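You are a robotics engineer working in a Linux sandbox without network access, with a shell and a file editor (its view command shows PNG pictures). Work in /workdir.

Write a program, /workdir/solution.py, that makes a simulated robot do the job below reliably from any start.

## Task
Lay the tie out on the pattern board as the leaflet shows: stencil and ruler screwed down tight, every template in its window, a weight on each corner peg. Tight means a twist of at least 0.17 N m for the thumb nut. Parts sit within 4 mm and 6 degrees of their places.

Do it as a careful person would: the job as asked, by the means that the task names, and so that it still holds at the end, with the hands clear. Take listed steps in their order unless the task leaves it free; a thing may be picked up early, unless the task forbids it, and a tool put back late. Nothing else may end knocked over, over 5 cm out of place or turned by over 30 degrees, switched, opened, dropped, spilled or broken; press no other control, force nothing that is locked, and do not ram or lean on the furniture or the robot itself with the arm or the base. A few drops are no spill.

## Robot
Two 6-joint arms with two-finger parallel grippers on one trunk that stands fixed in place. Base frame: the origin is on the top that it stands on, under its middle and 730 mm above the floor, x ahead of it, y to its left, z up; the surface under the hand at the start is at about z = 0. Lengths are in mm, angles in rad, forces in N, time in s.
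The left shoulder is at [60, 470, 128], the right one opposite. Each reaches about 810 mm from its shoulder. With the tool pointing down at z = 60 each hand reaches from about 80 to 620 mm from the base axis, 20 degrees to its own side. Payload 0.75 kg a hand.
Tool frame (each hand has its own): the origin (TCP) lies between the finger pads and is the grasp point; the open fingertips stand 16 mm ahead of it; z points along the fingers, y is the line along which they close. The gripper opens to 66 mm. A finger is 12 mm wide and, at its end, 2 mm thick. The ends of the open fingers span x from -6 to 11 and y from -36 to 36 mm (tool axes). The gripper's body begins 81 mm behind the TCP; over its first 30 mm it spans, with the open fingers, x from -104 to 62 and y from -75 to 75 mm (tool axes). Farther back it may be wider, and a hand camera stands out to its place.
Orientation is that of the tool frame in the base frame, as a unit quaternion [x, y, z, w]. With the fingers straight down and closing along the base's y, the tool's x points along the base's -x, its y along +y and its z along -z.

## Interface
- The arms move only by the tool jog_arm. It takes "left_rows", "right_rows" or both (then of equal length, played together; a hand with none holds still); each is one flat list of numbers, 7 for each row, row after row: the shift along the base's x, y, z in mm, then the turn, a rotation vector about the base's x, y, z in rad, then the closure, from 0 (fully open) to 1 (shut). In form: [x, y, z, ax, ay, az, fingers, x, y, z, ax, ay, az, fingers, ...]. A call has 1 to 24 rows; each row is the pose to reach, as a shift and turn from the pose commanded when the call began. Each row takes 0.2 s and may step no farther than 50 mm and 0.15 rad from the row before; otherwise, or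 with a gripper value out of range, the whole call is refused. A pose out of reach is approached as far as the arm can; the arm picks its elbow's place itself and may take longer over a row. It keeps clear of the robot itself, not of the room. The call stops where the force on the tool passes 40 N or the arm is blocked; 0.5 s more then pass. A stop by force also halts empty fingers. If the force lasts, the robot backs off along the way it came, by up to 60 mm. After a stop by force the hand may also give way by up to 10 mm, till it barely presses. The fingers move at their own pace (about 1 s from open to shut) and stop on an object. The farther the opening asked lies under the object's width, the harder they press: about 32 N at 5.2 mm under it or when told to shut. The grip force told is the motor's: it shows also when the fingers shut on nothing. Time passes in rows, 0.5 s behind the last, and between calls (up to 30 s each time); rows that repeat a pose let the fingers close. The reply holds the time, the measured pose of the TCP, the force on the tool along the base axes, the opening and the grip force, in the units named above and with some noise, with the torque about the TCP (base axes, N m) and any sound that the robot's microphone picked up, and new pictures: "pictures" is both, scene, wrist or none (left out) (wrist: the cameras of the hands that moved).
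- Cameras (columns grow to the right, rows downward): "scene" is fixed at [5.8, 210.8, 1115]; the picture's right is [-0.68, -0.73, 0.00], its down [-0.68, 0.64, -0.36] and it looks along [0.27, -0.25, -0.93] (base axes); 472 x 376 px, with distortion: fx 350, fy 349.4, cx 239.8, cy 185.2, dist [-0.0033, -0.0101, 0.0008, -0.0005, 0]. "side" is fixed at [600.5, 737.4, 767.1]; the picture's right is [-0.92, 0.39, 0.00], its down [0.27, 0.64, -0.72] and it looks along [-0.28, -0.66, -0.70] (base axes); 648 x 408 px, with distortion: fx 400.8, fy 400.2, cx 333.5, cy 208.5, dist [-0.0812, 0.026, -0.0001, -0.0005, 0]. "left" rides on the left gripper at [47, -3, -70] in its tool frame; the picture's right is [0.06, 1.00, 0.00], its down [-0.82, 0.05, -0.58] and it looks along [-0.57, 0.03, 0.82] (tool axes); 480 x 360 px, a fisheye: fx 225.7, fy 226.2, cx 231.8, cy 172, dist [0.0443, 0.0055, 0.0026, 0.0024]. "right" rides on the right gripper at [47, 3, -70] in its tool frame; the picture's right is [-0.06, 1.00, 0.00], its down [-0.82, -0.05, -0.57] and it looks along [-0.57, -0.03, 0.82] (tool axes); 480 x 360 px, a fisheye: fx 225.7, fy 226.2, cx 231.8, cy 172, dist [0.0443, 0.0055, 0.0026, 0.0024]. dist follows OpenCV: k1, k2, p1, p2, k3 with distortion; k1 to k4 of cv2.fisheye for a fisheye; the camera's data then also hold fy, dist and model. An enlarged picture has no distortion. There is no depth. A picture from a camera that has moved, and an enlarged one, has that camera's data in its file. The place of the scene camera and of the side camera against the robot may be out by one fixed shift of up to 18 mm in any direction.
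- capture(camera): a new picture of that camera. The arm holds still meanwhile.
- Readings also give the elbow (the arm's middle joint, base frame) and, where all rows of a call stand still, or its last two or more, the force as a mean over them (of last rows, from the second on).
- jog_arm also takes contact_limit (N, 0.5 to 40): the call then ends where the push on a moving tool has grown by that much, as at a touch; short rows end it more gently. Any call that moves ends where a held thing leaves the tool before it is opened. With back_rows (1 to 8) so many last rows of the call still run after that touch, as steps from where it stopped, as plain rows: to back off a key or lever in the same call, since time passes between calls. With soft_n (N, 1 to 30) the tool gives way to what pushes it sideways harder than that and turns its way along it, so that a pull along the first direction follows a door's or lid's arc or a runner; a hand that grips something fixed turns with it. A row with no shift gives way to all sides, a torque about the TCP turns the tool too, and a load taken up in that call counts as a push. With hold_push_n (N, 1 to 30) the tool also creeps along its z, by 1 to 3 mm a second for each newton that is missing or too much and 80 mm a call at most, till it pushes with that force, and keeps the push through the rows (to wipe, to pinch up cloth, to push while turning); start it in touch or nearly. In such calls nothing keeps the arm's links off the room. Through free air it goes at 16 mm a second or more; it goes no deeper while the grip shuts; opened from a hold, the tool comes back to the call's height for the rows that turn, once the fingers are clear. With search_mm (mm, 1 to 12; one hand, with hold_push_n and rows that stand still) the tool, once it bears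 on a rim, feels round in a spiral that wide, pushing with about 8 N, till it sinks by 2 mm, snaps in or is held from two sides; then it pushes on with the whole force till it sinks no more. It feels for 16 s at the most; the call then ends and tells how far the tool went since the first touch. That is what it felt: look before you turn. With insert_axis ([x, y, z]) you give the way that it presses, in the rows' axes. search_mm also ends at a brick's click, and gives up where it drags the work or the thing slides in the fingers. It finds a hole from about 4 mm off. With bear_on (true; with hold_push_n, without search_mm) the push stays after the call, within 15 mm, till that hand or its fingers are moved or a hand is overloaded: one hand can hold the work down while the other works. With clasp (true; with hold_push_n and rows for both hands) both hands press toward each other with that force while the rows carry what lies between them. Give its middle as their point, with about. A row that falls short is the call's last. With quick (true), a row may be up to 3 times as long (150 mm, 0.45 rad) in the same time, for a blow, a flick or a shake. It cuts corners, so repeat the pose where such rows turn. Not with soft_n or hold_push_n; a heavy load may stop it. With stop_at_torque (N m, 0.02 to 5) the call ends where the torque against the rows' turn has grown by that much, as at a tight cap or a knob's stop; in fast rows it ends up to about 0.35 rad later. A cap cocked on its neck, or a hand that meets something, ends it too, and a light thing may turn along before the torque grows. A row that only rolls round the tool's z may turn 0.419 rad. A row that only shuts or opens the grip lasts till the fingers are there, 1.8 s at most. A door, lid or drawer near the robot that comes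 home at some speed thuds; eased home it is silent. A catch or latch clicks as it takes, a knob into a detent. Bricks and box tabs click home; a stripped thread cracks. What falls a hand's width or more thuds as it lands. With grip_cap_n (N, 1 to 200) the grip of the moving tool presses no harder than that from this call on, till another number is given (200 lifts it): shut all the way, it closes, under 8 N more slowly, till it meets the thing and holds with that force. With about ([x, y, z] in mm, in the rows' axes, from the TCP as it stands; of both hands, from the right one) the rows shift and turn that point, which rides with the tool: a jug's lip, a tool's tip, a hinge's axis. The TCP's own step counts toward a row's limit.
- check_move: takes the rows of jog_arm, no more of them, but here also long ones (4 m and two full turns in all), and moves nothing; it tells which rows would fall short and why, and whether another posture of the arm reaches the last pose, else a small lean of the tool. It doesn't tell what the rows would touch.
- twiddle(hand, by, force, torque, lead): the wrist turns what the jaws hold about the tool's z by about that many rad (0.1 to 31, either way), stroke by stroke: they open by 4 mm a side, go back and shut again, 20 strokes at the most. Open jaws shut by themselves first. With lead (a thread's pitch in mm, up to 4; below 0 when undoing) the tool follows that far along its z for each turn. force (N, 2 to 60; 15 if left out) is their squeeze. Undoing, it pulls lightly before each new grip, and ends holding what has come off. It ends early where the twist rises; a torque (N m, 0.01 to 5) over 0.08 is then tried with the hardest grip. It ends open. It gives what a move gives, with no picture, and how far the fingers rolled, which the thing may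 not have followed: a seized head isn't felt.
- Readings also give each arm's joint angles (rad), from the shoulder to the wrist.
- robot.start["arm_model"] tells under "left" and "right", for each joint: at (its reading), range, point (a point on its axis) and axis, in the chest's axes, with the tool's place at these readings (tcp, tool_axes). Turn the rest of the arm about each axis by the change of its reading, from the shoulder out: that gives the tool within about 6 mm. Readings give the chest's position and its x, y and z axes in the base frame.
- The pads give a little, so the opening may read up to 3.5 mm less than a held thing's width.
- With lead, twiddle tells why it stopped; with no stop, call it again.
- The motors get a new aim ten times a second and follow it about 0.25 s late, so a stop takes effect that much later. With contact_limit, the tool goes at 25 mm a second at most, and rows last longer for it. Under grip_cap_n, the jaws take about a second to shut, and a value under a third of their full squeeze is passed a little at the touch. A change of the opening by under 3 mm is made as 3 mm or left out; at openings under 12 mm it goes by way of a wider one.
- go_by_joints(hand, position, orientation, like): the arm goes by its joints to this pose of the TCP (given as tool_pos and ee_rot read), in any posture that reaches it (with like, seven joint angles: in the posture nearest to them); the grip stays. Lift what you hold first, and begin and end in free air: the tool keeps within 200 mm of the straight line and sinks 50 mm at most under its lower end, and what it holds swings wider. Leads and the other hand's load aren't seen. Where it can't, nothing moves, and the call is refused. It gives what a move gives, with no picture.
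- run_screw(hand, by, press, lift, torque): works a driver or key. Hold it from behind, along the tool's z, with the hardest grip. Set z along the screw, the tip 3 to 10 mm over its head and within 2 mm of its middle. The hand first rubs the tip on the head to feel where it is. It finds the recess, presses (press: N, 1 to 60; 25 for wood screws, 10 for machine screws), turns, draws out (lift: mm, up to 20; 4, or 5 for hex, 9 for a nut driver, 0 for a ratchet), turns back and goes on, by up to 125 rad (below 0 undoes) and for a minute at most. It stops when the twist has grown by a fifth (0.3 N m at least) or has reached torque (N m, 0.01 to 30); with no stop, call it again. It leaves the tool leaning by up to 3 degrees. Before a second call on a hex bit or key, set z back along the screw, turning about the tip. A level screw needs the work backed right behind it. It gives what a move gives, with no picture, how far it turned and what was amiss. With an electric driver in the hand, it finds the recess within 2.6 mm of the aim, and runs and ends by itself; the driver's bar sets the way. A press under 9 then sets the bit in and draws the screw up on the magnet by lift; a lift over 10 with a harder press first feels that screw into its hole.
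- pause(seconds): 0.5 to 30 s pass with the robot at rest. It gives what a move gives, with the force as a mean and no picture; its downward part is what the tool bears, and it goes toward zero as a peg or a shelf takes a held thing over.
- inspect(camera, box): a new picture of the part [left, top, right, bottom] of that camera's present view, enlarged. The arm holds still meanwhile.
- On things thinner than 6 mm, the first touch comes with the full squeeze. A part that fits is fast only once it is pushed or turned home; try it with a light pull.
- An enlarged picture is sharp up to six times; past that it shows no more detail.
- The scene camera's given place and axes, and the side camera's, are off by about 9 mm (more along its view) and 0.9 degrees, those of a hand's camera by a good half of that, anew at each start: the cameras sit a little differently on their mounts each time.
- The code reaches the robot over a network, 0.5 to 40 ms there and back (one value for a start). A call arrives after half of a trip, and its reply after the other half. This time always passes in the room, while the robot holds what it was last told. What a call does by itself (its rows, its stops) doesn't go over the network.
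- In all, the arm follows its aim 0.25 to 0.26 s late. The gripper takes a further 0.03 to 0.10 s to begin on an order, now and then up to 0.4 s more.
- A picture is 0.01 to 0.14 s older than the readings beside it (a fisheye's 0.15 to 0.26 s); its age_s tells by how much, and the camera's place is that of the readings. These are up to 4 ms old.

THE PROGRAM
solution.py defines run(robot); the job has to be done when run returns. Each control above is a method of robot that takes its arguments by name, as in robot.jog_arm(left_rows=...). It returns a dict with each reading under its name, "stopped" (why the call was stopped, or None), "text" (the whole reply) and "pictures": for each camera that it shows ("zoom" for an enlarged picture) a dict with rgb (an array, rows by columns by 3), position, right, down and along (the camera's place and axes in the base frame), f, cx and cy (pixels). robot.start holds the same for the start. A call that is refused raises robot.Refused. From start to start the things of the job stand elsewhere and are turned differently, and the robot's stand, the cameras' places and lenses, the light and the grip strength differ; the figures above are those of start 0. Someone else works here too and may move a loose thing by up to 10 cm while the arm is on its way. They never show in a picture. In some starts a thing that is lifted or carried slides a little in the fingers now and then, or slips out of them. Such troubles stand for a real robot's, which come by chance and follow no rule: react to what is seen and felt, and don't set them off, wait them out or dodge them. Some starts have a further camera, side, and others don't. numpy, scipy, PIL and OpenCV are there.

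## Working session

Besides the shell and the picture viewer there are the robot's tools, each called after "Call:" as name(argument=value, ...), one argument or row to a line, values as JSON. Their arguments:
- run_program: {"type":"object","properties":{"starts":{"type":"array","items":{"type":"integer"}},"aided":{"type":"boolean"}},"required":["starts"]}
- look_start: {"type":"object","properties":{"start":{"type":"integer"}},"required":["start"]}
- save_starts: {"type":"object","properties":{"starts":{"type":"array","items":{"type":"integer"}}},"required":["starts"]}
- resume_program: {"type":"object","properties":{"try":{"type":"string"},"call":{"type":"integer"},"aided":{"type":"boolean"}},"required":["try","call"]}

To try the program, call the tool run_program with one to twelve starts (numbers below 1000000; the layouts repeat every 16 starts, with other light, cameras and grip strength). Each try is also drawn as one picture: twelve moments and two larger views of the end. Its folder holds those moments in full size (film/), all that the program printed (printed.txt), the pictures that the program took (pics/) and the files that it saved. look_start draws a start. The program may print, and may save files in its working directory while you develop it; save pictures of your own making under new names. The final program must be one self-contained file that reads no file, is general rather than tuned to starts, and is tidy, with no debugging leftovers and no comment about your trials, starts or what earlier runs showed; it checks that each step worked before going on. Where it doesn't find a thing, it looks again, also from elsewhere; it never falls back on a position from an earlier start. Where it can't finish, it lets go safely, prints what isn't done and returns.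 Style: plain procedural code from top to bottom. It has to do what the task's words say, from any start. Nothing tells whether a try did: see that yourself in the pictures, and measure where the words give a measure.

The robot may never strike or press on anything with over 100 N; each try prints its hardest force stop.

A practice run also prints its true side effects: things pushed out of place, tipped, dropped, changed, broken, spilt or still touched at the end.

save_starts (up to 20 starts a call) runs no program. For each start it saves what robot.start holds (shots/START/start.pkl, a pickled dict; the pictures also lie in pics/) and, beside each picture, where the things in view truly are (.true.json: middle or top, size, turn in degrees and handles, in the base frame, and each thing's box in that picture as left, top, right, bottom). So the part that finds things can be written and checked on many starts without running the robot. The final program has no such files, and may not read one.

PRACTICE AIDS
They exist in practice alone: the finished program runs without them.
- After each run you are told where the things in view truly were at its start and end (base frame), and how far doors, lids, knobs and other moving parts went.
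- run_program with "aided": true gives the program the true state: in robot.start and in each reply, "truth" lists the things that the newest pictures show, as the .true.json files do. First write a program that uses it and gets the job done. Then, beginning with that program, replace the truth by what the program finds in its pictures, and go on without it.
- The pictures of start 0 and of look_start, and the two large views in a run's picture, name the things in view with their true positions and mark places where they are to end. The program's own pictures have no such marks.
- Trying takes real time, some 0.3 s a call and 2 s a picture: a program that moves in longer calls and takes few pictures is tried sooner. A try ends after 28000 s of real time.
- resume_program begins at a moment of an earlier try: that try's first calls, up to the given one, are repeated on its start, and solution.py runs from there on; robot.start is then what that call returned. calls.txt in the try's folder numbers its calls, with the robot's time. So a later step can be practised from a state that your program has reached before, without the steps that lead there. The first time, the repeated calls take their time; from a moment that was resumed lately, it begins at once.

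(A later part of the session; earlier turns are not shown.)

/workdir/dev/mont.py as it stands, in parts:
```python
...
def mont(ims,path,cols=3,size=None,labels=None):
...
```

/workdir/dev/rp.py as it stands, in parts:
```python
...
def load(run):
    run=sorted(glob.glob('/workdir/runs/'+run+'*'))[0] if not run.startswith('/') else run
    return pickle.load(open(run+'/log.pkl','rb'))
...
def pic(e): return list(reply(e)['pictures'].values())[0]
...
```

```bash
cd /workdir && cat dev/p2_arm.py && cat dev/z_log.py dev/mk.sh dev/rp.py dev/dv.py dev/mont.py dev/e6.py
```

```text
# ---------------------------------------------------------------- the arms

JOINTS = [0, 1, 3, 4, 5, 6]
DOWN = frame(axes=np.diag([-1.0, 1.0, -1.0]))
WRIST, REACH, WIDEST = (0.0, 0.0, -200.0), 594.0, 66.0
JUMP = np.array([4, 7, 7, 7, 10, 8]) / 1000  # the least that a stuck joint moves


def new_arm(robot, hand):
    model, chest = robot.start['arm_model'][hand], np.array(robot.start['chest position'], float)
    axes, points = unit(np.array(model['axis'])[JOINTS]), np.array(model['point'])[JOINTS] + chest
    arm = SimpleNamespace(robot=robot, hand=hand, side=np.sign(points[1, 1]), shoulder=points[1],
                          twists=np.c_[np.cross(points, axes), axes], zero=np.array(model['at'])[JOINTS],
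                          home=frame(model['tcp'] + chest, squared(model['tool_axes'])),
                          limits=np.array(model['range'])[JOINTS], offsets=np.zeros(6), closure=0.0, held=None)
    note(arm, robot.start)
    picture = robot.start['pictures'][hand]
    arm.aim, arm.white = arm.angles, white_of(picture['rgb'])
    arm.mount = arm.given_mount = inv(arm.pose) @ read_pose(picture)
    return arm


def chain(arm, angles):
    """The tool's pose at these joint angles, and the twist that each joint gives it."""
    pose, columns = np.eye(4), []
    for twist, motion in zip(arm.twists, screw(arm.twists * (angles - arm.zero)[:, None])):
        columns.append(adjoint(pose) @ twist)
        pose = pose @ motion
    return pose @ arm.home, np.array(columns).T


def solved(arm, pose, angles):
    """The joint angles near these that give this pose."""
    for _ in range(25):
        reached, jacobian = chain(arm, angles)
        step = np.linalg.lstsq(jacobian, twist_of(pose @ inv(reached)), rcond=1e-7)[0]
        angles = angles + step * min(1, 0.4 / (np.abs(step).max() + 1e-12))
        if np.abs(step).max() < 1e-4:
            break
    return angles


def bearing(arm, point):
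    return np.arctan2(point[1] - arm.shoulder[1], point[0] - arm.shoulder[0])


def posture(arm, pose):
    """The joint angles for a pose of the tool, or None where the arm can't take it with some room to spare."""
    wrist = carried(pose, WRIST)
    if not 190 < norm(wrist - arm.shoulder) < REACH:
        return None
    way = bearing(arm, wrist)
    angles = solved(arm, pose, np.array([-way, 0.2, 1.6, 0.0, 1.3, wrapped(yaw_of(pose @ DOWN) - way)]))
    read = angles - arm.offsets
    within = np.all(read > arm.limits[:, 0] + 0.1) and np.all(read < arm.limits[:, 1] - 0.1)
    if within and abs(read[3]) < 1.3 and read[4] > 0.25 and np.abs(chain(arm, angles)[0] - pose).max() < 0.01:
        return angles
    return None


def note(arm, reply):
    """Takes over a reply's readings. The pose reads finer than the joints, so the angles are taken from it."""
    hand = arm.hand
    read = frame(reply[hand + '_tool_pos'], Rotation.from_quat(reply[hand + '_ee_rot']).as_matrix())
    arm.angles = solved(arm, read, np.array(reply[hand + '_joint angles'])[JOINTS])
    arm.pose = chain(arm, arm.angles + arm.offsets)[0]
    arm.opening = reply[hand + '_gripper_width']
    return reply


def play(arm):
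    """How far each joint's aim has to lead before friction lets it follow."""
    return np.array([4.5, 3 + 0.016 * norm((arm.pose[:3, 3] - arm.shoulder)[:2]), 3.5, 2, 3, 5]) / 1000


def jog(arm, aims, **options):
    """Sends the joints' aims, row by row, and keeps track of the last one."""
    for first in range(0, len(aims), 24):
        start, rows = chain(arm, arm.aim)[0], []
        for aim in aims[first:first + 24]:
            pose = chain(arm, aim)[0]
            rows += [*(pose - start)[:3, 3], *turn_of(pose @ inv(start)), arm.closure]
        reply = note(arm, arm.robot.jog_arm(**{arm.hand + '_rows': [float(value) for value in rows]}, **options))
        arm.aim = arm.angles if reply['stopped'] else aim
        if reply['stopped']:
            break
    return reply


def route(arm, pose, step):
    """Joint angles, as they read, along a way to a pose that bends round the shoulder."""
    start, end = arm.angles + arm.offsets, posture(arm, pose)
    if end is None or norm((pose - arm.pose)[:3]) < 10 and norm(turn_of(pose @ inv(arm.pose))) < 0.3:
        end = solved(arm, pose, start)
    ends = np.array([(norm(p[:2] - arm.shoulder[:2]), bearing(arm, p), p[2]) for p in (arm.pose[:3, 3], pose[:3, 3])])
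    length = norm((ends[1] - ends[0]) * [1, ends[:, 0].max(), 1])
    spin = max(norm(turn_of(pose @ inv(arm.pose))), abs((end - start) @ [-1, 0, 0, 0, 0, 1]), np.abs(end - start).max())
    count = int(max(length / step, spin / 0.1)) + 1
    path = []
    for share in np.arange(1, count + 1) / count:
        angles = start + share * (end - start)
        radius, way, z = ends[0] + share * (ends[1] - ends[0])
        place = (arm.shoulder[0] + radius * np.cos(way), arm.shoulder[1] + radius * np.sin(way), z)
        path.append(solved(arm, frame(place, chain(arm, angles)[0][:3, :3]), angles) - arm.offsets)


def move(arm, pose, step=30.0, **options):
    """Moves the tool to a pose, each joint's aim leading by its play."""
    path = route(arm, pose, step)
    way = np.diff(np.vstack([arm.angles, path]), axis=0)
    aims = path + play(arm) * np.clip(way * len(path) / 0.008, -1, 1)
    reply = jog(arm, np.vstack([aims, aims[-1:]]), **options)
    if not reply['stopped']:
        arm.aim = arm.aim + 0.7 * np.clip(arm.angles - path[-1], -0.03, 0.03)
    return reply


def miss(arm, pose):
    """How far the tool is from a pose: sideways, in height, in yaw and in tilt."""
    shift, spin = (pose - arm.pose)[:3, 3], np.degrees(turn_of(pose @ inv(arm.pose)))
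    return np.array([norm(shift[:2]), abs(shift[2]), abs(spin[2]), norm(spin[:2])])


def settle(arm, pose, within=(1.2, 1.5, 1.5, 1.5), tries=8):
    """Closes in on a pose. The joints stick and then jump, so only those are driven that promise to help."""
    if norm((pose - arm.pose)[:3, 3]) > 9 or max(miss(arm, pose)[2:]) > 3:
        move(arm, pose)
    scale = 1 / np.array([within[0], within[0], within[1], *np.radians([within[3], within[3], within[2]])])
    for _ in range(tries):
        if np.all(miss(arm, pose) < within):
            return True
        jacobian = scale[:, None] * adjoint(frame(-arm.pose[:3, 3])) @ chain(arm, arm.angles + arm.offsets)[1]
        error = scale * np.r_[(pose - arm.pose)[:3, 3], turn_of(pose @ inv(arm.pose))]
        choices = []
        for number in range(1, 64):
            columns = jacobian * (number >> np.arange(6) & 1)
            steps = np.linalg.solve(columns.T @ columns + 100 * np.eye(6), columns.T @ error)
            choices.append((norm(error - columns @ steps) ** 2 + norm(columns * 0.0022) ** 2, number, steps))
        steps = min(choices)[2]
        start, way = arm.angles, np.sign(steps)
        back = start - way * (np.abs(steps) < JUMP) * (JUMP + play(arm))
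        jog(arm, [back] * int(np.any(back != start)) + [start + steps + way * play(arm)] * 2)
        arm.aim = arm.aim + 0.5 * (arm.angles - start - steps)
    return bool(np.all(miss(arm, pose) < within))


def set_fingers(arm, opening, **options):
    arm.closure = float(np.clip(1 - opening / WIDEST, 0, 1))
    return jog(arm, [arm.aim] * 3, **options)


def pointing(x, y, z, yaw, lean=(0.0, 0.0)):
    """A pose of the tool that points down, or leans by a turn about a level axis."""
    return frame((x, y, z), turn([*lean, 0]) @ turn(EZ * yaw)) @ DOWN


def rest(arm):
    move(arm, pointing(arm.shoulder[0] + 250, arm.shoulder[1], 230, 0))


def look(arm, at=None, radius=0.0):
    """A picture of the hand's camera, enlarged round a point if one is given."""
    blockers = [placed(finger_shape(arm.opening), inv(arm.mount))]
    eye = arm.pose @ arm.mount
    if at is None:
        picture = arm.lens = arm.robot.capture(camera=arm.hand)['pictures'][arm.hand]
    else:
        point = carried(inv(eye), at)
        half = np.clip(arm.lens['f'] * radius / norm(point), 40, 150)
        middle = np.clip(project(arm.lens, point), half, np.array(arm.lens['rgb'].shape[1::-1]) - half)
        box = [int(value) for value in (*(middle - half), *(middle + half))]
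        picture = arm.robot.inspect(camera=arm.hand, box=box)['pictures']['zoom']
        eye = eye @ frame(axes=read_pose(arm.lens)[:3, :3].T @ read_pose(picture)[:3, :3])
    return dict(prepared(picture, arm.white, blockers), eye=eye)


# ---------------------------------------------------------------- calibration

# What may be off: the board's pose; then for each arm its joints' zeros and its camera's mount.
BOARD_DOUBT = np.r_[20, 20, 0.3, np.radians([0.1, 0.1, 2])]
ARM_DOUBT = np.r_[np.radians([1.2, 1, 1, 3, 2, 3]), 6, 6, 11, np.radians([0.6, 0.6, 0.6])]


def expected(job, arm, angles):
    """Where the hand's camera should see the board (without angles: its fingers), and how that varies with the errors."""
    slope, first = np.zeros((6, 30)), 6 if arm.side > 0 else 18
    slope[:, first + 6:first + 12] = -np.eye(6)
    if angles is None:
        return inv(arm.mount), slope
    tool, jacobian = chain(arm, angles + arm.offsets)
    back = inv(tool @ arm.mount)
    slope[:, :6], slope[:, first:first + 6] = adjoint(back @ job.board), -adjoint(back) @ jacobian
    return back @ job.board, slope


def adjust(job):
    """Finds the errors that explain all sightings best."""
    for _ in range(3):
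        normal = np.diag(np.r_[BOARD_DOUBT, ARM_DOUBT, ARM_DOUBT] ** -2)
        pull = -normal @ job.errors
        for arm, angles, seen, firmness in job.sightings:
            pose, slope = expected(job, arm, angles)
            off = twist_of(seen @ inv(pose))
            strain = off @ inv(inv(firmness) + slope @ job.spread @ slope.T) @ off
            weighted = slope.T @ firmness / (1 + strain / 30)
            normal, pull = normal + weighted @ slope, pull + weighted @ off
        job.errors = job.errors + np.linalg.solve(normal, pull)
        job.board = job.first_board @ screw(job.errors[:6])
        for arm, errors in zip(job.arms, job.errors[6:].reshape(2, 12)):
            arm.offsets, arm.mount = errors[:6], arm.given_mount @ screw(errors[6:])
            arm.pose = chain(arm, arm.angles + arm.offsets)[0]
    job.spread = inv(normal)


def take_sighting(job, arm, of_fingers=False):
    view, angles = look(arm), None if of_fingers else arm.angles
    pose, slope = expected(job, arm, angles)
    slack = doubt(inv(arm.mount), 0.3, 0.4 if of_fingers else 0.1)
    spread = 2 * slope @ job.spread @ slope.T + 9 * slack
    if of_fingers:
        found = search(dict(view, blockers=[]), dict(finger_shape(arm.opening), hulls=[]), pose, spread)
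    else:
        found = search(view, SHAPES['board'], pose, spread)
    if found['share'] > 0.62 and found['count'] > 40:
        job.sightings.append((arm, angles, found['pose'], inv(inv(found['told'] + inv(100 * spread)) + slack)))
        adjust(job)
        return True
    return False


def over_board(job, arm, x, y, z, roll, out=0.0, aside=0.0):
    """A pose over the arm's half of the board, rolled and leaning against the way in which the arm reaches."""
    place = carried(job.board, (x, arm.side * y, z))
    way = bearing(arm, place)
    return pointing(*place, way + arm.side * roll, (turn(EZ * way) @ [aside, -out, 0])[:2])


def calibrate(job, arm):
    """Finds the camera's mount from the fingers against the white board, and the joints' zeros from views of it."""
    good = 0
    for y, roll, opening in ((90, 0.0, 66), (110, -0.4, 40), (100, 0.3, 54), (120, -0.2, 30)):
        if good < 2:
            move(arm, over_board(job, arm, -50, y, 70, roll))
            set_fingers(arm, opening)
            good += take_sighting(job, arm, of_fingers=True)
    set_fingers(arm, WIDEST)
    views = 0
    for stand in ((-50, 100, 130, 0, 0, 0), (-40, 110, 90, -1.3, 0, 0), (-20, 90, 80, -2.4, 0, 0), (-10, 20, 140, -2.2, 0.5, 0),
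                  (-60, 150, 200, -0.6, -0.1, 0.25), (-20, 0, 110, 0, 0.5, -0.3), (-90, 170, 90, 0.2, -0.2, 0),
                  (-80, 60, 160, 1.0, 0.2, 0.3), (-40, 60, 80, 1.3, 0.1, -0.2), (10, 70, 70, 2.4, 0.1, 0),
                  (20, 130, 100, 1.9, 0.3, 0), (-60, 40, 70, 0.8, 0, 0)):
        pose = over_board(job, arm, *stand)
        if posture(arm, pose) is not None:
            move(arm, pose)
            set_fingers(arm, WIDEST)
            views += take_sighting(job, arm)
    rest(arm)
    return good > 0 and views >= 5


# ---- dev harness
import pickle as _pk, traceback as _tb
LOG=[]; TRUTH={}; TAG=['']
class Proxy:
    def __init__(s,robot):
        s._r=robot; s.Refused=robot.Refused; s.start=robot.start; s._rec('start',{},robot.start)
    def _rec(s,name,kw,r):
        q=dict(r); q['pictures']={c:dict(p,rgb=cv2.imencode('.png',p['rgb'],[cv2.IMWRITE_PNG_COMPRESSION,1])[1]) for c,p in (r.get('pictures') or {}).items()} if not type(s._r).__name__=='Replay' else {}
        LOG.append(dict(name=name,kw=kw,r=q,tag=TAG[0]))
        if r.get('truth'): TRUTH['now']=r['truth']
        if r.get('stopped') and 'as much as was asked' not in r['stopped']: print('  [%d] STOPPED'%(len(LOG)-1),r['stopped'][:150])
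        for l in r['text'].split('\n'):
            if name=='jog_arm' and ('reach' in l or 'short' in l or 'sound' in l or 'heard' in l): print('  [%d]'%(len(LOG)-1),l[:200])
    def __getattr__(s,name):
        def f(**kw):
            try: r=getattr(s._r,name)(**kw)
            except s._r.Refused as e:
                LOG.append(dict(name=name,kw=kw,r=None,tag=str(e))); print('REFUSED',name,e); raise
            s._rec(name,kw,r); return r
        return f
def dbg(*a):
    print('[%d]'%(len(LOG)-1),*[np.round(x,2) if isinstance(x,(np.ndarray,float)) else x for x in a])
_run=run
def run(robot):
    np.set_printoptions(suppress=True,precision=2,linewidth=200)
    try: _run(Proxy(robot))
    except Exception: print(_tb.format_exc())
    if not type(robot).__name__=='Replay': _pk.dump(LOG,open('log.pkl','wb'))
#!/bin/sh
# usage: mk.sh parts... ; builds solution.py with the dev harness
cd /workdir && cat "$@" dev/z_log.py > solution.py && python3 -c "import solution"
import sys,pickle,time,glob; sys.path.insert(0,'/workdir/dev'); sys.path.insert(0,'/workdir')
from dv import *
def load(run):
    run=sorted(glob.glob('/workdir/runs/'+run+'*'))[0] if not run.startswith('/') else run
    return pickle.load(open(run+'/log.pkl','rb'))
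def reply(e):
    r=dict(e['r']); r['pictures']={c:dict(p,rgb=cv2.imdecode(p['rgb'],1)) for c,p in r['pictures'].items()}; return r
def pic(e): return list(reply(e)['pictures'].values())[0]
class End(BaseException): pass
class Replay:
    replay=1
    class Refused(Exception): pass
    def __init__(s,L,stop=None): s.L=L; s.i=0; s.stop=stop or len(L); s.start=reply(L[0])
    def __getattr__(s,name):
        def f(**kw):
            s.i+=1
            if s.i>=min(s.stop+1,len(s.L)) or s.L[s.i]['name']!=name: print('replay ends at',s.i,name); raise End()
            if s.L[s.i]['r'] is None: raise s.Refused(s.L[s.i]['tag'])
            return reply(s.L[s.i])
        return f
def build(*parts):
    import types; M=types.ModuleType('M'); src=''.join(open('/workdir/dev/'+p+'.py').read() for p in parts)
    open('/tmp/_m.py','w').write(src); exec(compile(src,'/tmp/_m.py','exec'),M.__dict__); return M
import sys,pickle,time; sys.path.insert(0,'/workdir/dev')
from mont import *
np.set_printoptions(suppress=True,precision=2,linewidth=170)
def tool_pose(st,h):
    from scipy.spatial.transform import Rotation
    T=np.eye(4); T[:3,:3]=Rotation.from_quat(st[h+'_ee_rot']).as_matrix(); T[:3,3]=st[h+'_tool_pos']; return T
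def show(M,view,items,s=1):
    im=cv2.resize(view['rgb'],None,fx=s,fy=s,interpolation=cv2.INTER_CUBIC) if s!=1 else view['rgb'].copy()
    for k,(shape,T) in enumerate(items):
        ln=M.outline(view,shape,T)
        for u,r in zip(ln['pixel'],ln['rim']|ln['printed']):
            x,y=((u+.5)*s-.5).round().astype(int); im[y:y+2,x:x+2]=[(255,0,0),(0,255,255),(255,255,0),(0,0,255)][k%4] if r else (255,0,255)
    return im
import sys,pickle,cv2,numpy as np
def mont(ims,path,cols=3,size=None,labels=None):
    H=max(i.shape[0] for i in ims); W=max(i.shape[1] for i in ims)
    rows=(len(ims)+cols-1)//cols
    o=np.zeros((rows*H,cols*W,3),np.uint8)
    for k,i in enumerate(ims):
        y,x=(k//cols)*H,(k%cols)*W
        o[y:y+i.shape[0],x:x+i.shape[1]]=i
        if labels: cv2.putText(o,str(labels[k]),(x+3,y+14),0,0.5,(255,255,0),1)
    if size: o=cv2.resize(o,None,fx=size,fy=size,interpolation=cv2.INTER_CUBIC if size>1 else cv2.INTER_AREA)
    cv2.imwrite(path,o[:,:,::-1])
def pics(log,cam=None):
    out=[]
    for i,e in enumerate(log):
        for c,p in (e['r'].get('pictures') or {}).items():
            if cam is None or c in cam: out.append((i,e['tag'],c,p))
    return out

def run(robot):
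    arms=[new_arm(robot,h) for h in('left','right')]
    T={}
    for t in robot.start['truth']: T.setdefault(t['name'],[]).append(t)
    b=T['pattern board'][0]['centre']; B=flat(b[0]+7,b[1]-9,21,0.01)
    job=SimpleNamespace(arms=arms,board=B,first_board=B,errors=np.zeros(30),spread=np.diag(np.r_[BOARD_DOUBT,ARM_DOUBT,ARM_DOUBT]**2),sightings=[])
    for a in arms: rest(a)
    TAG[0]='scene'; robot.capture(camera='scene')
    TAG[0]='cal'
    for a in arms: dbg(calibrate(job,a),len(job.sightings))
    dbg(job.board[:3,3],np.degrees(yaw_of(job.board)),b)
    for a in arms: dbg(np.degrees(a.offsets),a.mount[:3,3]-a.given_mount[:3,3])
    E=np.array([twist_of(a.mount@seen@inv(expected(job,a,q)[0])@inv(a.mount)) for a,q,seen,f in job.sightings if q is not None])
    dbg('rms',E[:,:3].std(0),np.degrees(E[:,3:].std(0)))
    a=arms[1]; rng=np.random.default_rng(0); TAG[0]='settle'
    for k in range(8):
        P=over_board(job,a,rng.uniform(-60,0),rng.uniform(60,140),60,rng.uniform(-1,1))
        move(a,P@frame((0,0,-30))); m0=miss(a,P@frame((0,0,-30))); move(a,P,8); m1=miss(a,P); n=len(LOG); ok=settle(a,P,(0.35,1.2,0.4,1.0),25); dbg('settle',m0,m1,ok,len(LOG)-n,miss(a,P))
        p0=a.pose; jog(a,[a.angles+np.eye(6)[1]*(play(a)[1]+0.008)]*2); dbg('    down4',turn(-EZ*bearing(a,P[:3,3]))@(a.pose-p0)[:3,3])
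    rest(a)
    VIEWS=[]
    for a in arms:
        for x in (170,310,450):
            TAG[0]='lookout'; move(a,pointing(x,a.side*260,230,0)); v=look(a); VIEWS.append((len(LOG)-1,'lookout',a.hand,v['eye'],a.mount,a.opening,a.white))
        for t in robot.start['truth']:
            c=np.array(t['centre'])
            if t['name']=='pattern board' or (c[1]>100)!=(a.side>0): continue
            way=bearing(a,c); P=None
            for roll in ([1.57,-1.57] if 'nut' in t['name'] or c[0]>440 else [])+[rng.uniform(-1,1),0]:
                P=pointing(c[0],c[1],110 if 'nut' in t['name'] else 85,way+roll)
                if 'ruler' in t['name']: P=pointing(c[0],c[1],100,1.57)
                if posture(a,P) is not None: break
            TAG[0]='close'; move(a,P); settle(a,P,(2,2,2,2))
            for v in (look(a),look(a,c,max(t['size'][:2])*.5+15)): VIEWS.append((len(LOG)-2+(v.get('model')!='fisheye'),t['name'],a.hand,v['eye'],a.mount,a.opening,a.white))
        rest(a)
    _pk.dump((VIEWS,job.board),open('views.pkl','wb'))
```

```bash
cd /workdir && ls runs runs/012_start2 | head -60; cat shots/0/pics/000_scene.true.json | head -c 4000; ls start0/pics
```

```text
runs:
002_start2
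003_start0
004_start0
005_start3
006_start12
006_start4
006_start8
007_start4
007_start9
008_start0
009_start0
009_start7
010_start0
011_start0
011_start5
012_start13
012_start17
012_start2
012_start7

runs/012_start2:
calls.txt
film
film.png
log.pkl
pics
printed.txt
solution.py
views.pkl
{"time_s": 0.0, "things": [{"name": "pattern board", "centre": [395.0, -10.0, 28.0], "size": [380.0, 220.0, 37.0], "yaw": -90.0, "tilt": 0, "foot_top_z": [9.0, 46.0], "box": [139, 128, 270, 240]}, {"name": "tie stencil", "centre": [427.0, 365.0, 21.0], "size": [240.0, 176.0, 24.0], "yaw": -124.0, "tilt": 0, "foot_top_z": [9.0, 33.0], "box": [66, 221, 148, 291]}, {"name": "guide ruler", "centre": [230.0, -10.0, 20.0], "size": [240.0, 45.0, 5.0], "yaw": -90.0, "tilt": 0, "foot_top_z": [17.0, 22.0], "box": [207, 190, 272, 250]}, {"name": "knot template", "centre": [510.0, -437.0, 21.0], "size": [35.0, 41.0, 24.0], "yaw": -137.0, "tilt": 0, "foot_top_z": [9.0, 33.0], "box": [269, 86, 278, 95]}, {"name": "upper blade template", "centre": [452.0, -275.0, 21.0], "size": [48.0, 35.0, 24.0], "yaw": -176.0, "tilt": 0, "foot_top_z": [9.0, 33.0], "box": [245, 120, 260, 131]}, {"name": "middle blade template", "centre": [303.0, -459.0, 19.0], "size": [57.0, 46.0, 24.0], "yaw": 18.0, "tilt": 17, "foot_top_z": [-2.0, 40.0], "box": [308, 118, 326, 129]}, {"name": "lower blade template", "centre": [310.0, -260.0, 21.0], "size": [61.0, 58.0, 24.0], "yaw": -100.0, "tilt": 0, "foot_top_z": [9.0, 33.0], "box": [271, 144, 283, 165]}, {"name": "tip template", "centre": [408.0, -424.0, 21.0], "size": [60.0, 60.0, 24.0], "yaw": -114.0, "tilt": 0, "foot_top_z": [9.0, 33.0], "box": [285, 103, 297, 119]}, {"name": "collar template", "centre": [474.0, -335.0, 21.0], "size": [44.0, 33.0, 24.0], "yaw": -110.0, "tilt":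 0, "foot_top_z": [9.0, 33.0], "box": [253, 108, 267, 116]}, {"name": "collar template", "centre": [391.0, -265.0, 21.0], "size": [44.0, 33.0, 24.0], "yaw": -75.0, "tilt": 0, "foot_top_z": [9.0, 33.0], "box": [258, 133, 267, 146]}, {"name": "pattern weight", "centre": [228.0, 175.0, 20.0], "size": [50.0, 50.0, 5.0], "yaw": -90.0, "tilt": 0, "foot_top_z": [17.0, 22.0], "box": [192, 252, 204, 268]}, {"name": "pattern weight", "centre": [228.0, -195.0, 20.0], "size": [50.0, 50.0, 5.0], "yaw": -90.0, "tilt": 0, "foot_top_z": [17.0, 22.0], "box": [274, 175, 289, 190]}, {"name": "pattern weight", "centre": [228.0, -285.0, 20.0], "size": [50.0, 50.0, 5.0], "yaw": -90.0, "tilt": 0, "foot_top_z": [17.0, 22.0], "box": [292, 159, 307, 173]}, {"name": "pattern weight", "centre": [228.0, -375.0, 20.0], "size": [50.0, 50.0, 5.0], "yaw": -90.0, "tilt": 0, "foot_top_z": [17.0, 22.0], "box": [311, 143, 325, 156]}, {"name": "thumb nut", "centre": [106.0, 351.0, 8.0], "size": [25.0, 25.0, 15.0], "yaw": -86.0, "tilt": 0, "foot_top_z": [0.0, 15.0], "box": [171, 330, 181, 340]}, {"name": "thumb nut", "centre": [212.0, 418.0, 17.0], "size": [25.0, 25.0, 15.0], "yaw": -103.0, "tilt": 0, "foot_top_z": [9.0, 24.0], "box": [129, 317, 139, 327]}]}000_left.json
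000_left.png
000_right.json
000_right.png
000_scene.json
000_scene.png
000_side.json
000_side.png
```

View /workdir/start0/pics/000_side.png

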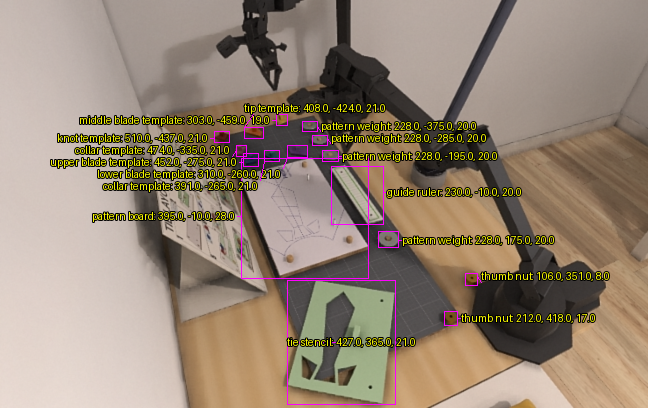

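```bash
cd /workdir && cat > dev/t30.py <<'EOF'
from rp import *
L=load('012_start7'); V,B=pickle.load(open('/workdir/runs/012_start7/views.pkl','rb'))
ims=[pic(e) for e in L if e['tag']=='scene' and e['name']=='capture']
sc=ims[0]['rgb']
look=[pic(L[v[0]])['rgb'] for v in V if v[1]=='lookout']
mont(look+[sc],'/workdir/v/a1.png',3)
cl=[(v[1],pic(L[v[0]])['rgb']) for v in V if v[1]!='lookout']
mont([c[1] for c in cl[1::2]],'/workdir/v/a2.png',5,0.7,[c[0] for c in cl[1::2]])
mont([c[1] for c in cl[0::2]],'/workdir/v/a3.png',4,0.9,[c[0] for c in cl[0::2]])
EOF
cd dev && python3 t30.py
```

```text
(no output)
```

View /workdir/v/a1.png

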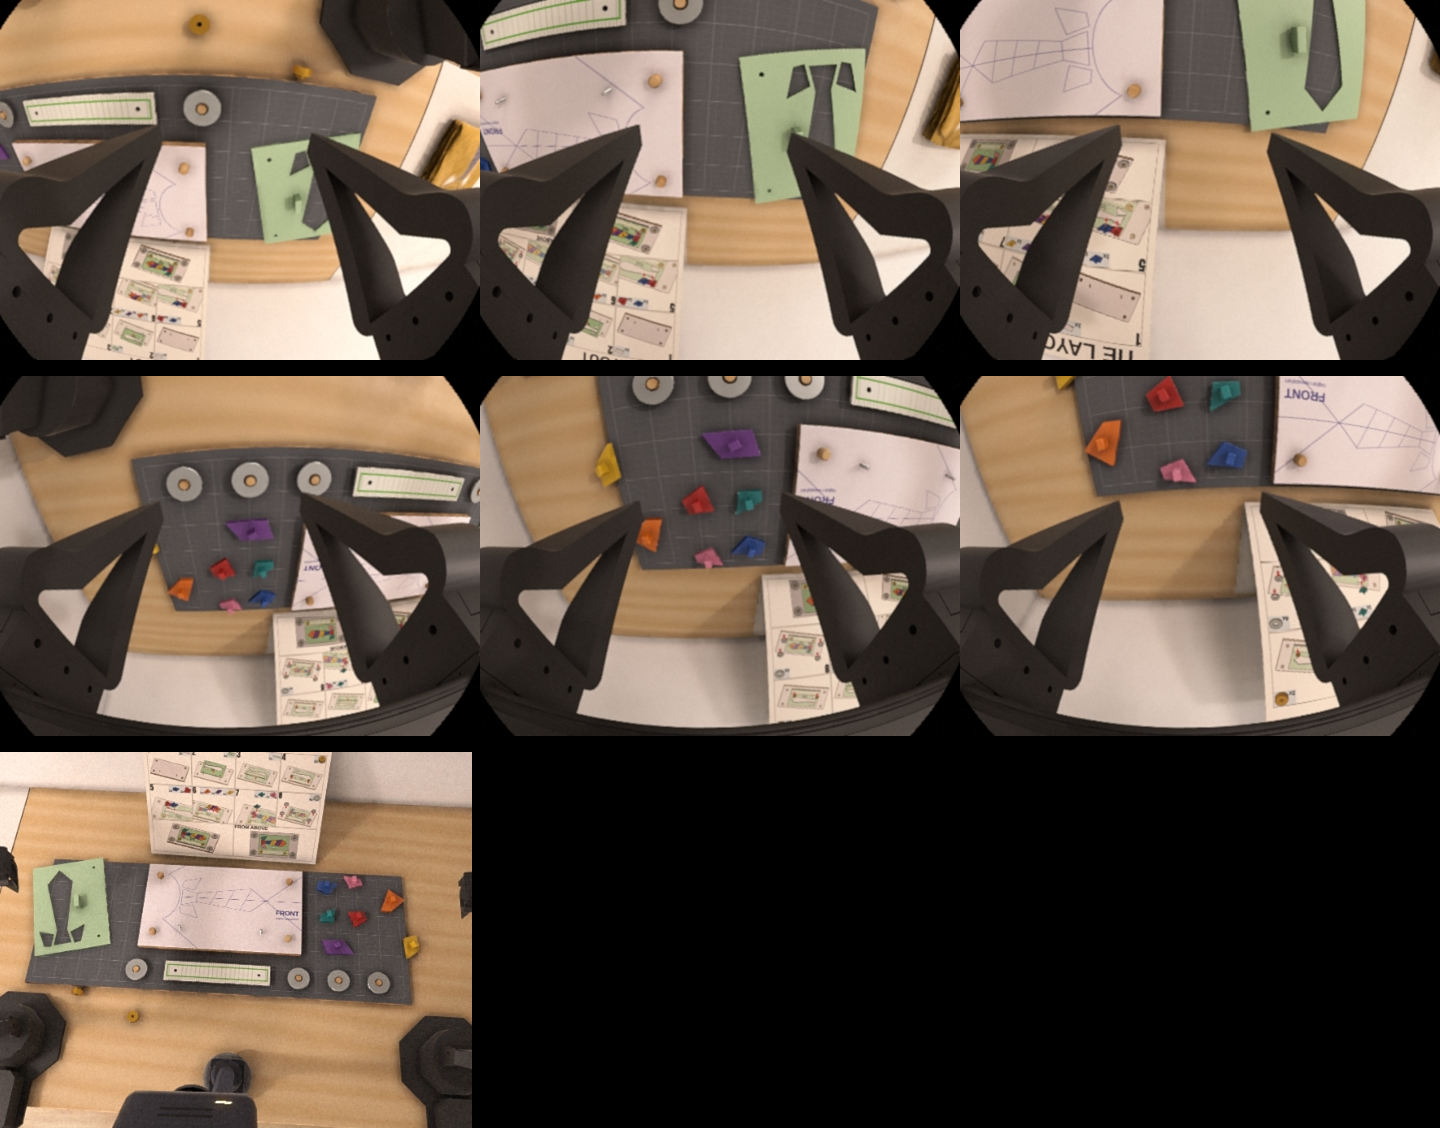

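View /workdir/v/a2.png

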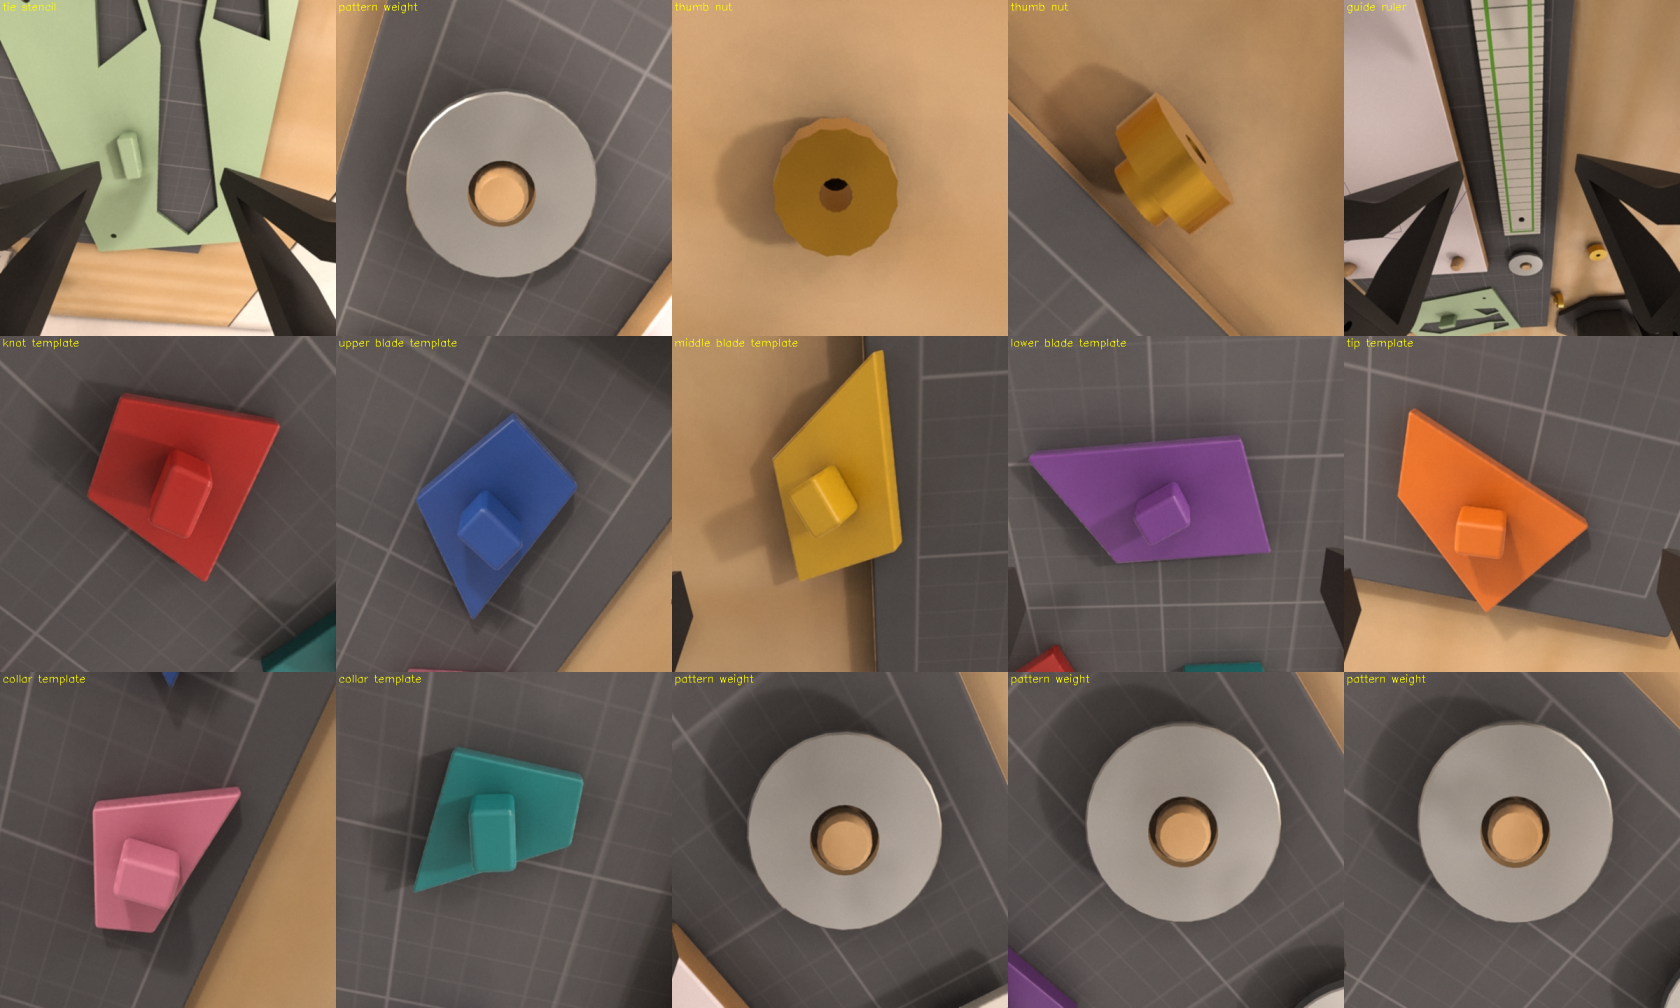

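View /workdir/v/a3.png

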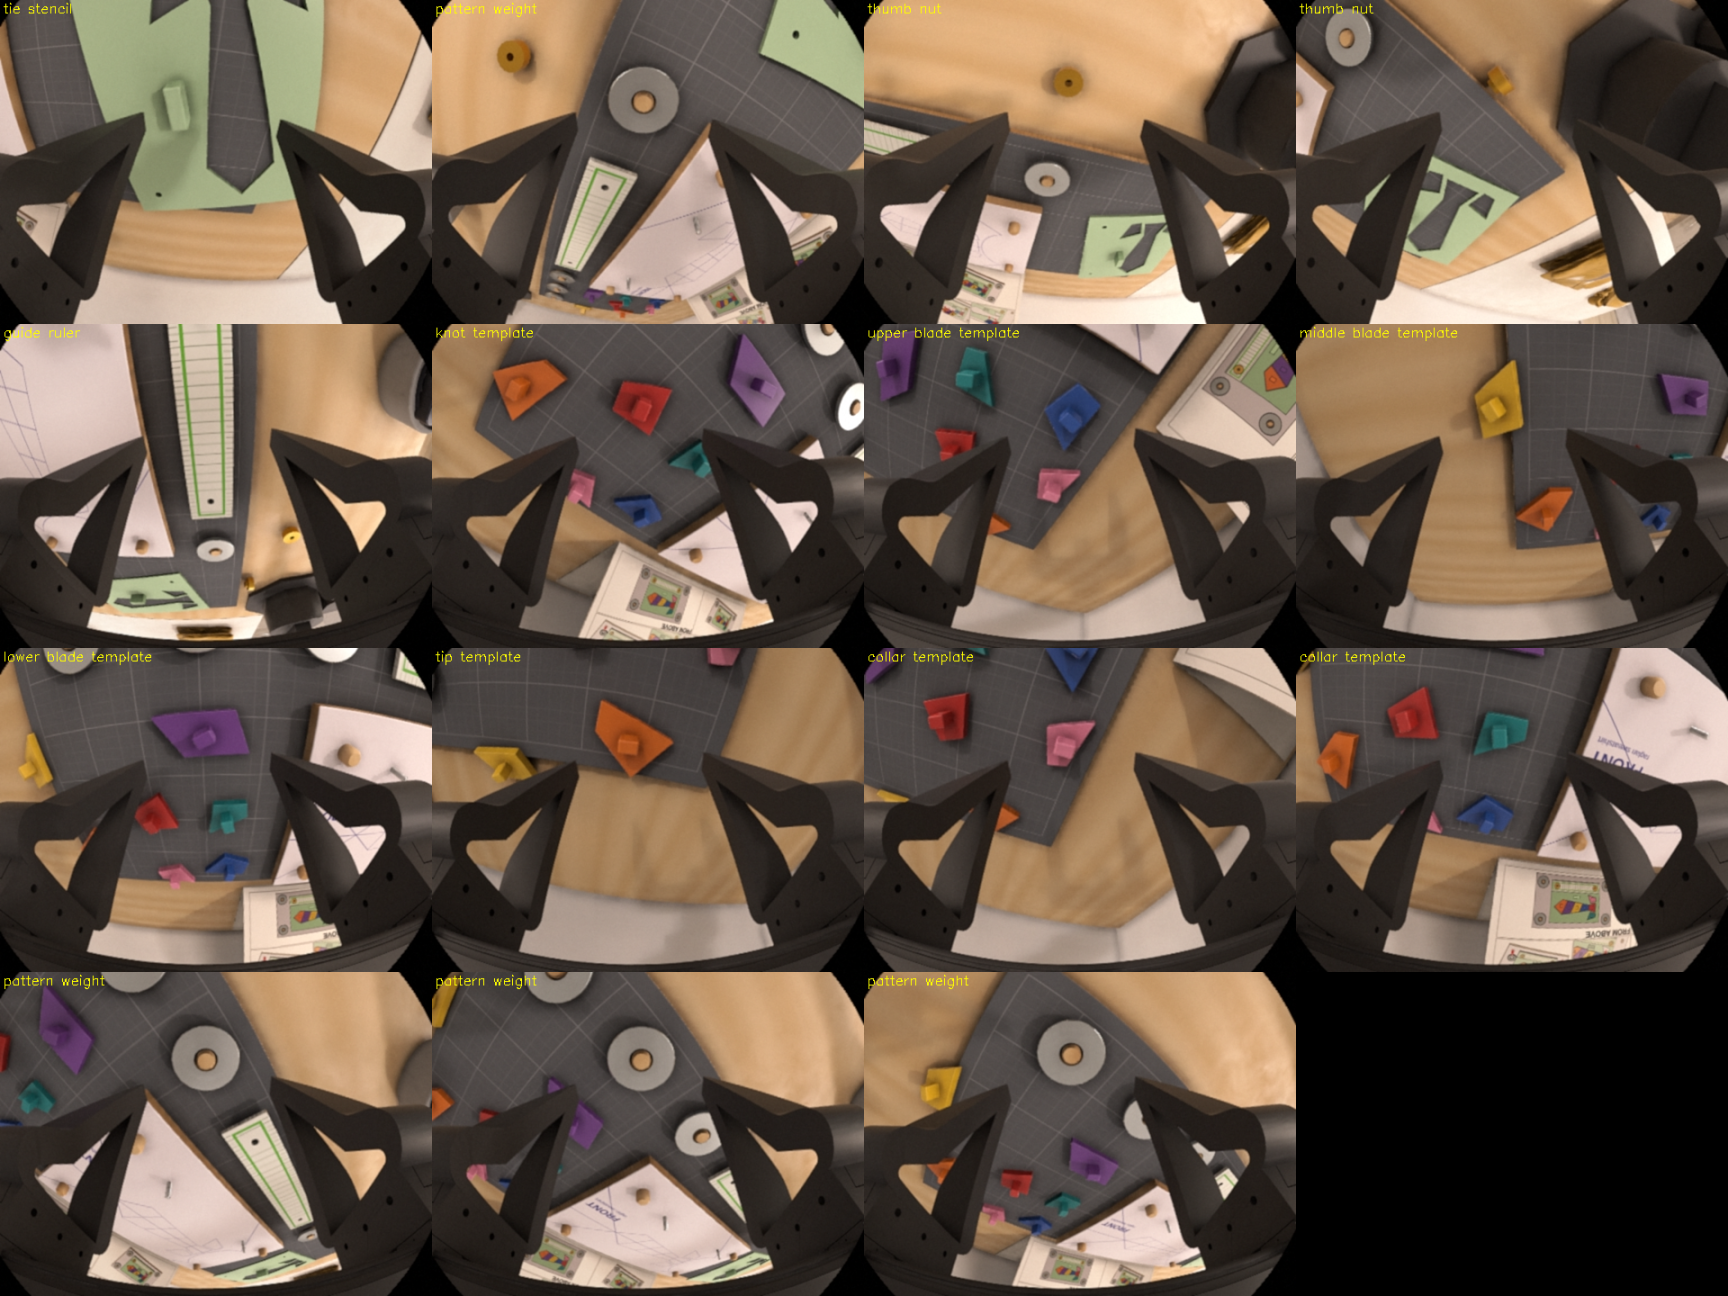

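```bash
cd /workdir && cat > dev/t31.py <<'EOF'
from rp import *
ims=[];lab=[]
for s in (2,7,13,17):
    L=load('012_start%d'%s); V,B=pickle.load(open('/workdir/runs/012_start%d/views.pkl'%s,'rb'))
    for v in V:
        p=pic(L[v[0]])
        if v[1]=='thumb nut' and p.get('model')!='fisheye': ims.append(p['rgb']); lab.append('%d %d'%(s,v[0])); print(s,v[0],p['f'],v[3][:3,3])
    print([ (t['centre'],t['tilt'],t['yaw'],t['foot_top_z']) for t in L[0]['r']['truth'] if 'nut' in t['name']])
mont(ims,'/workdir/v/a1.png',4,None,lab)
EOF
cd dev && python3 t31.py; cd ..; python3 - <<'EOF'
import json,glob
for s in range(16):
    T={}
    for f in sorted(glob.glob('/workdir/shots/%d/pics/*.true.json'%s)):
        for t in json.load(open(f))['things']: T[(t['name'],tuple(t['centre']))]=t
    print(s,[(t['centre'],t['tilt']) for t in T.values() if 'nut' in t['name']],[(t['centre'],t['yaw'],t['tilt']) for t in T.values() if 'stencil' in t['name']])
EOF
```

```text
2 229 1182.5 [146.89 327.69 176.17]
2 233 1182.5 [ 93.89 326.85 173.94]
[([177.0, 364.0, 11.0], 54, -17.0, [-5.0, 28.0]), ([133.0, 351.0, 8.0], 0, -48.0, [0.0, 15.0])]
7 251 1171.4 [ 74.95 203.09 180.65]
7 255 1185.7 [139.56 317.02 179.62]
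[([120.0, 219.0, 8.0], 0, 52.0, [0.0, 15.0]), ([170.0, 353.0, 12.0], 90, 85.0, [-5.0, 30.0])]
13 211 1201.9 [221.06 347.44 178.94]
13 215 1185.7 [ 78.52 112.27 177.06]
[([236.0, 397.0, 17.0], 0, -84.0, [9.0, 24.0]), ([124.0, 126.0, 8.0], 0, -57.0, [0.0, 15.0])]
17 192 1166.8 [ 56.12  99.09 189.49]
17 196 1192.1 [218.46 330.53 189.68]
[([103.0, 111.0, 8.0], 0, 139.0, [0.0, 15.0]), ([237.0, 376.0, 17.0], 0, -104.0, [9.0, 24.0])]
0 [([106.0, 351.0, 8.0], 0), ([212.0, 418.0, 17.0], 0)] [([427.0, 365.0, 21.0], -124.0, 0)]
1 [([103.0, 110.0, 8.0], 0), ([237.0, 376.0, 17.0], 0)] [([409.0, 354.0, 21.0], -15.0, 0)]
2 [([177.0, 364.0, 11.0], 54), ([133.0, 351.0, 8.0], 0)] [([334.0, 358.0, 21.0], -82.0, 0)]
3 [([80.0, 249.0, 8.0], 0), ([125.0, 155.0, 8.0], 0)] [([330.0, 355.0, 21.0], -19.0, 0)]
4 [([81.0, 293.0, 8.0], 0), ([261.0, 390.0, 17.0], 0)] [([385.0, 374.0, 21.0], 90.0, 0)]
5 [([209.0, 401.0, 17.0], 0), ([76.0, 256.0, 8.0], 0)] [([407.0, 400.0, 21.0], 19.0, 0)]
6 [([58.0, 298.0, 8.0], 0), ([83.0, 167.0, 8.0], 0)] [([343.0, 310.0, 21.0], -177.0, 0)]
7 [([120.0, 219.0, 8.0], 0), ([170.0, 353.0, 12.0], 90)] [([385.0, 412.0, 21.0], 14.0, 0)]
8 [([228.0, 419.0, 17.0], 0), ([140.0, 124.0, 8.0], 0)] [([455.0, 364.0, 21.0], -27.0, 0)]
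9 [([147.0, 328.0, 8.0], 0), ([187.0, 413.0, 17.0], 0)] [([382.0, 405.0, 21.0], 54.0, 0)]
10 [([190.0, 240.0, 17.0], 0), ([122.0, 196.0, 8.0], 0)] [([397.0, 383.0, 21.0], -61.0, 0)]
11 [([136.0, 263.0, 8.0], 0), ([85.0, 151.0, 8.0], 0)] [([374.0, 386.0, 21.0], 96.0, 0)]
12 [([162.0, 304.0, 8.0], 0), ([55.0, 298.0, 8.0], 0)] [([497.0, 316.0, 21.0], -3.0, 0)]
13 [([236.0, 397.0, 17.0], 0), ([124.0, 126.0, 8.0], 0)] [([419.0, 373.0, 21.0], 85.0, 0)]
14 [([70.0, 120.0, 8.0], 0), ([183.0, 424.0, 17.0], 0)] [([390.0, 432.0, 21.0], 158.0, 0)]
15 [([154.0, 220.0, 8.0], 0), ([202.0, 355.0, 17.0], 0)] [([405.0, 367.0, 21.0], -7.0, 0)]
```

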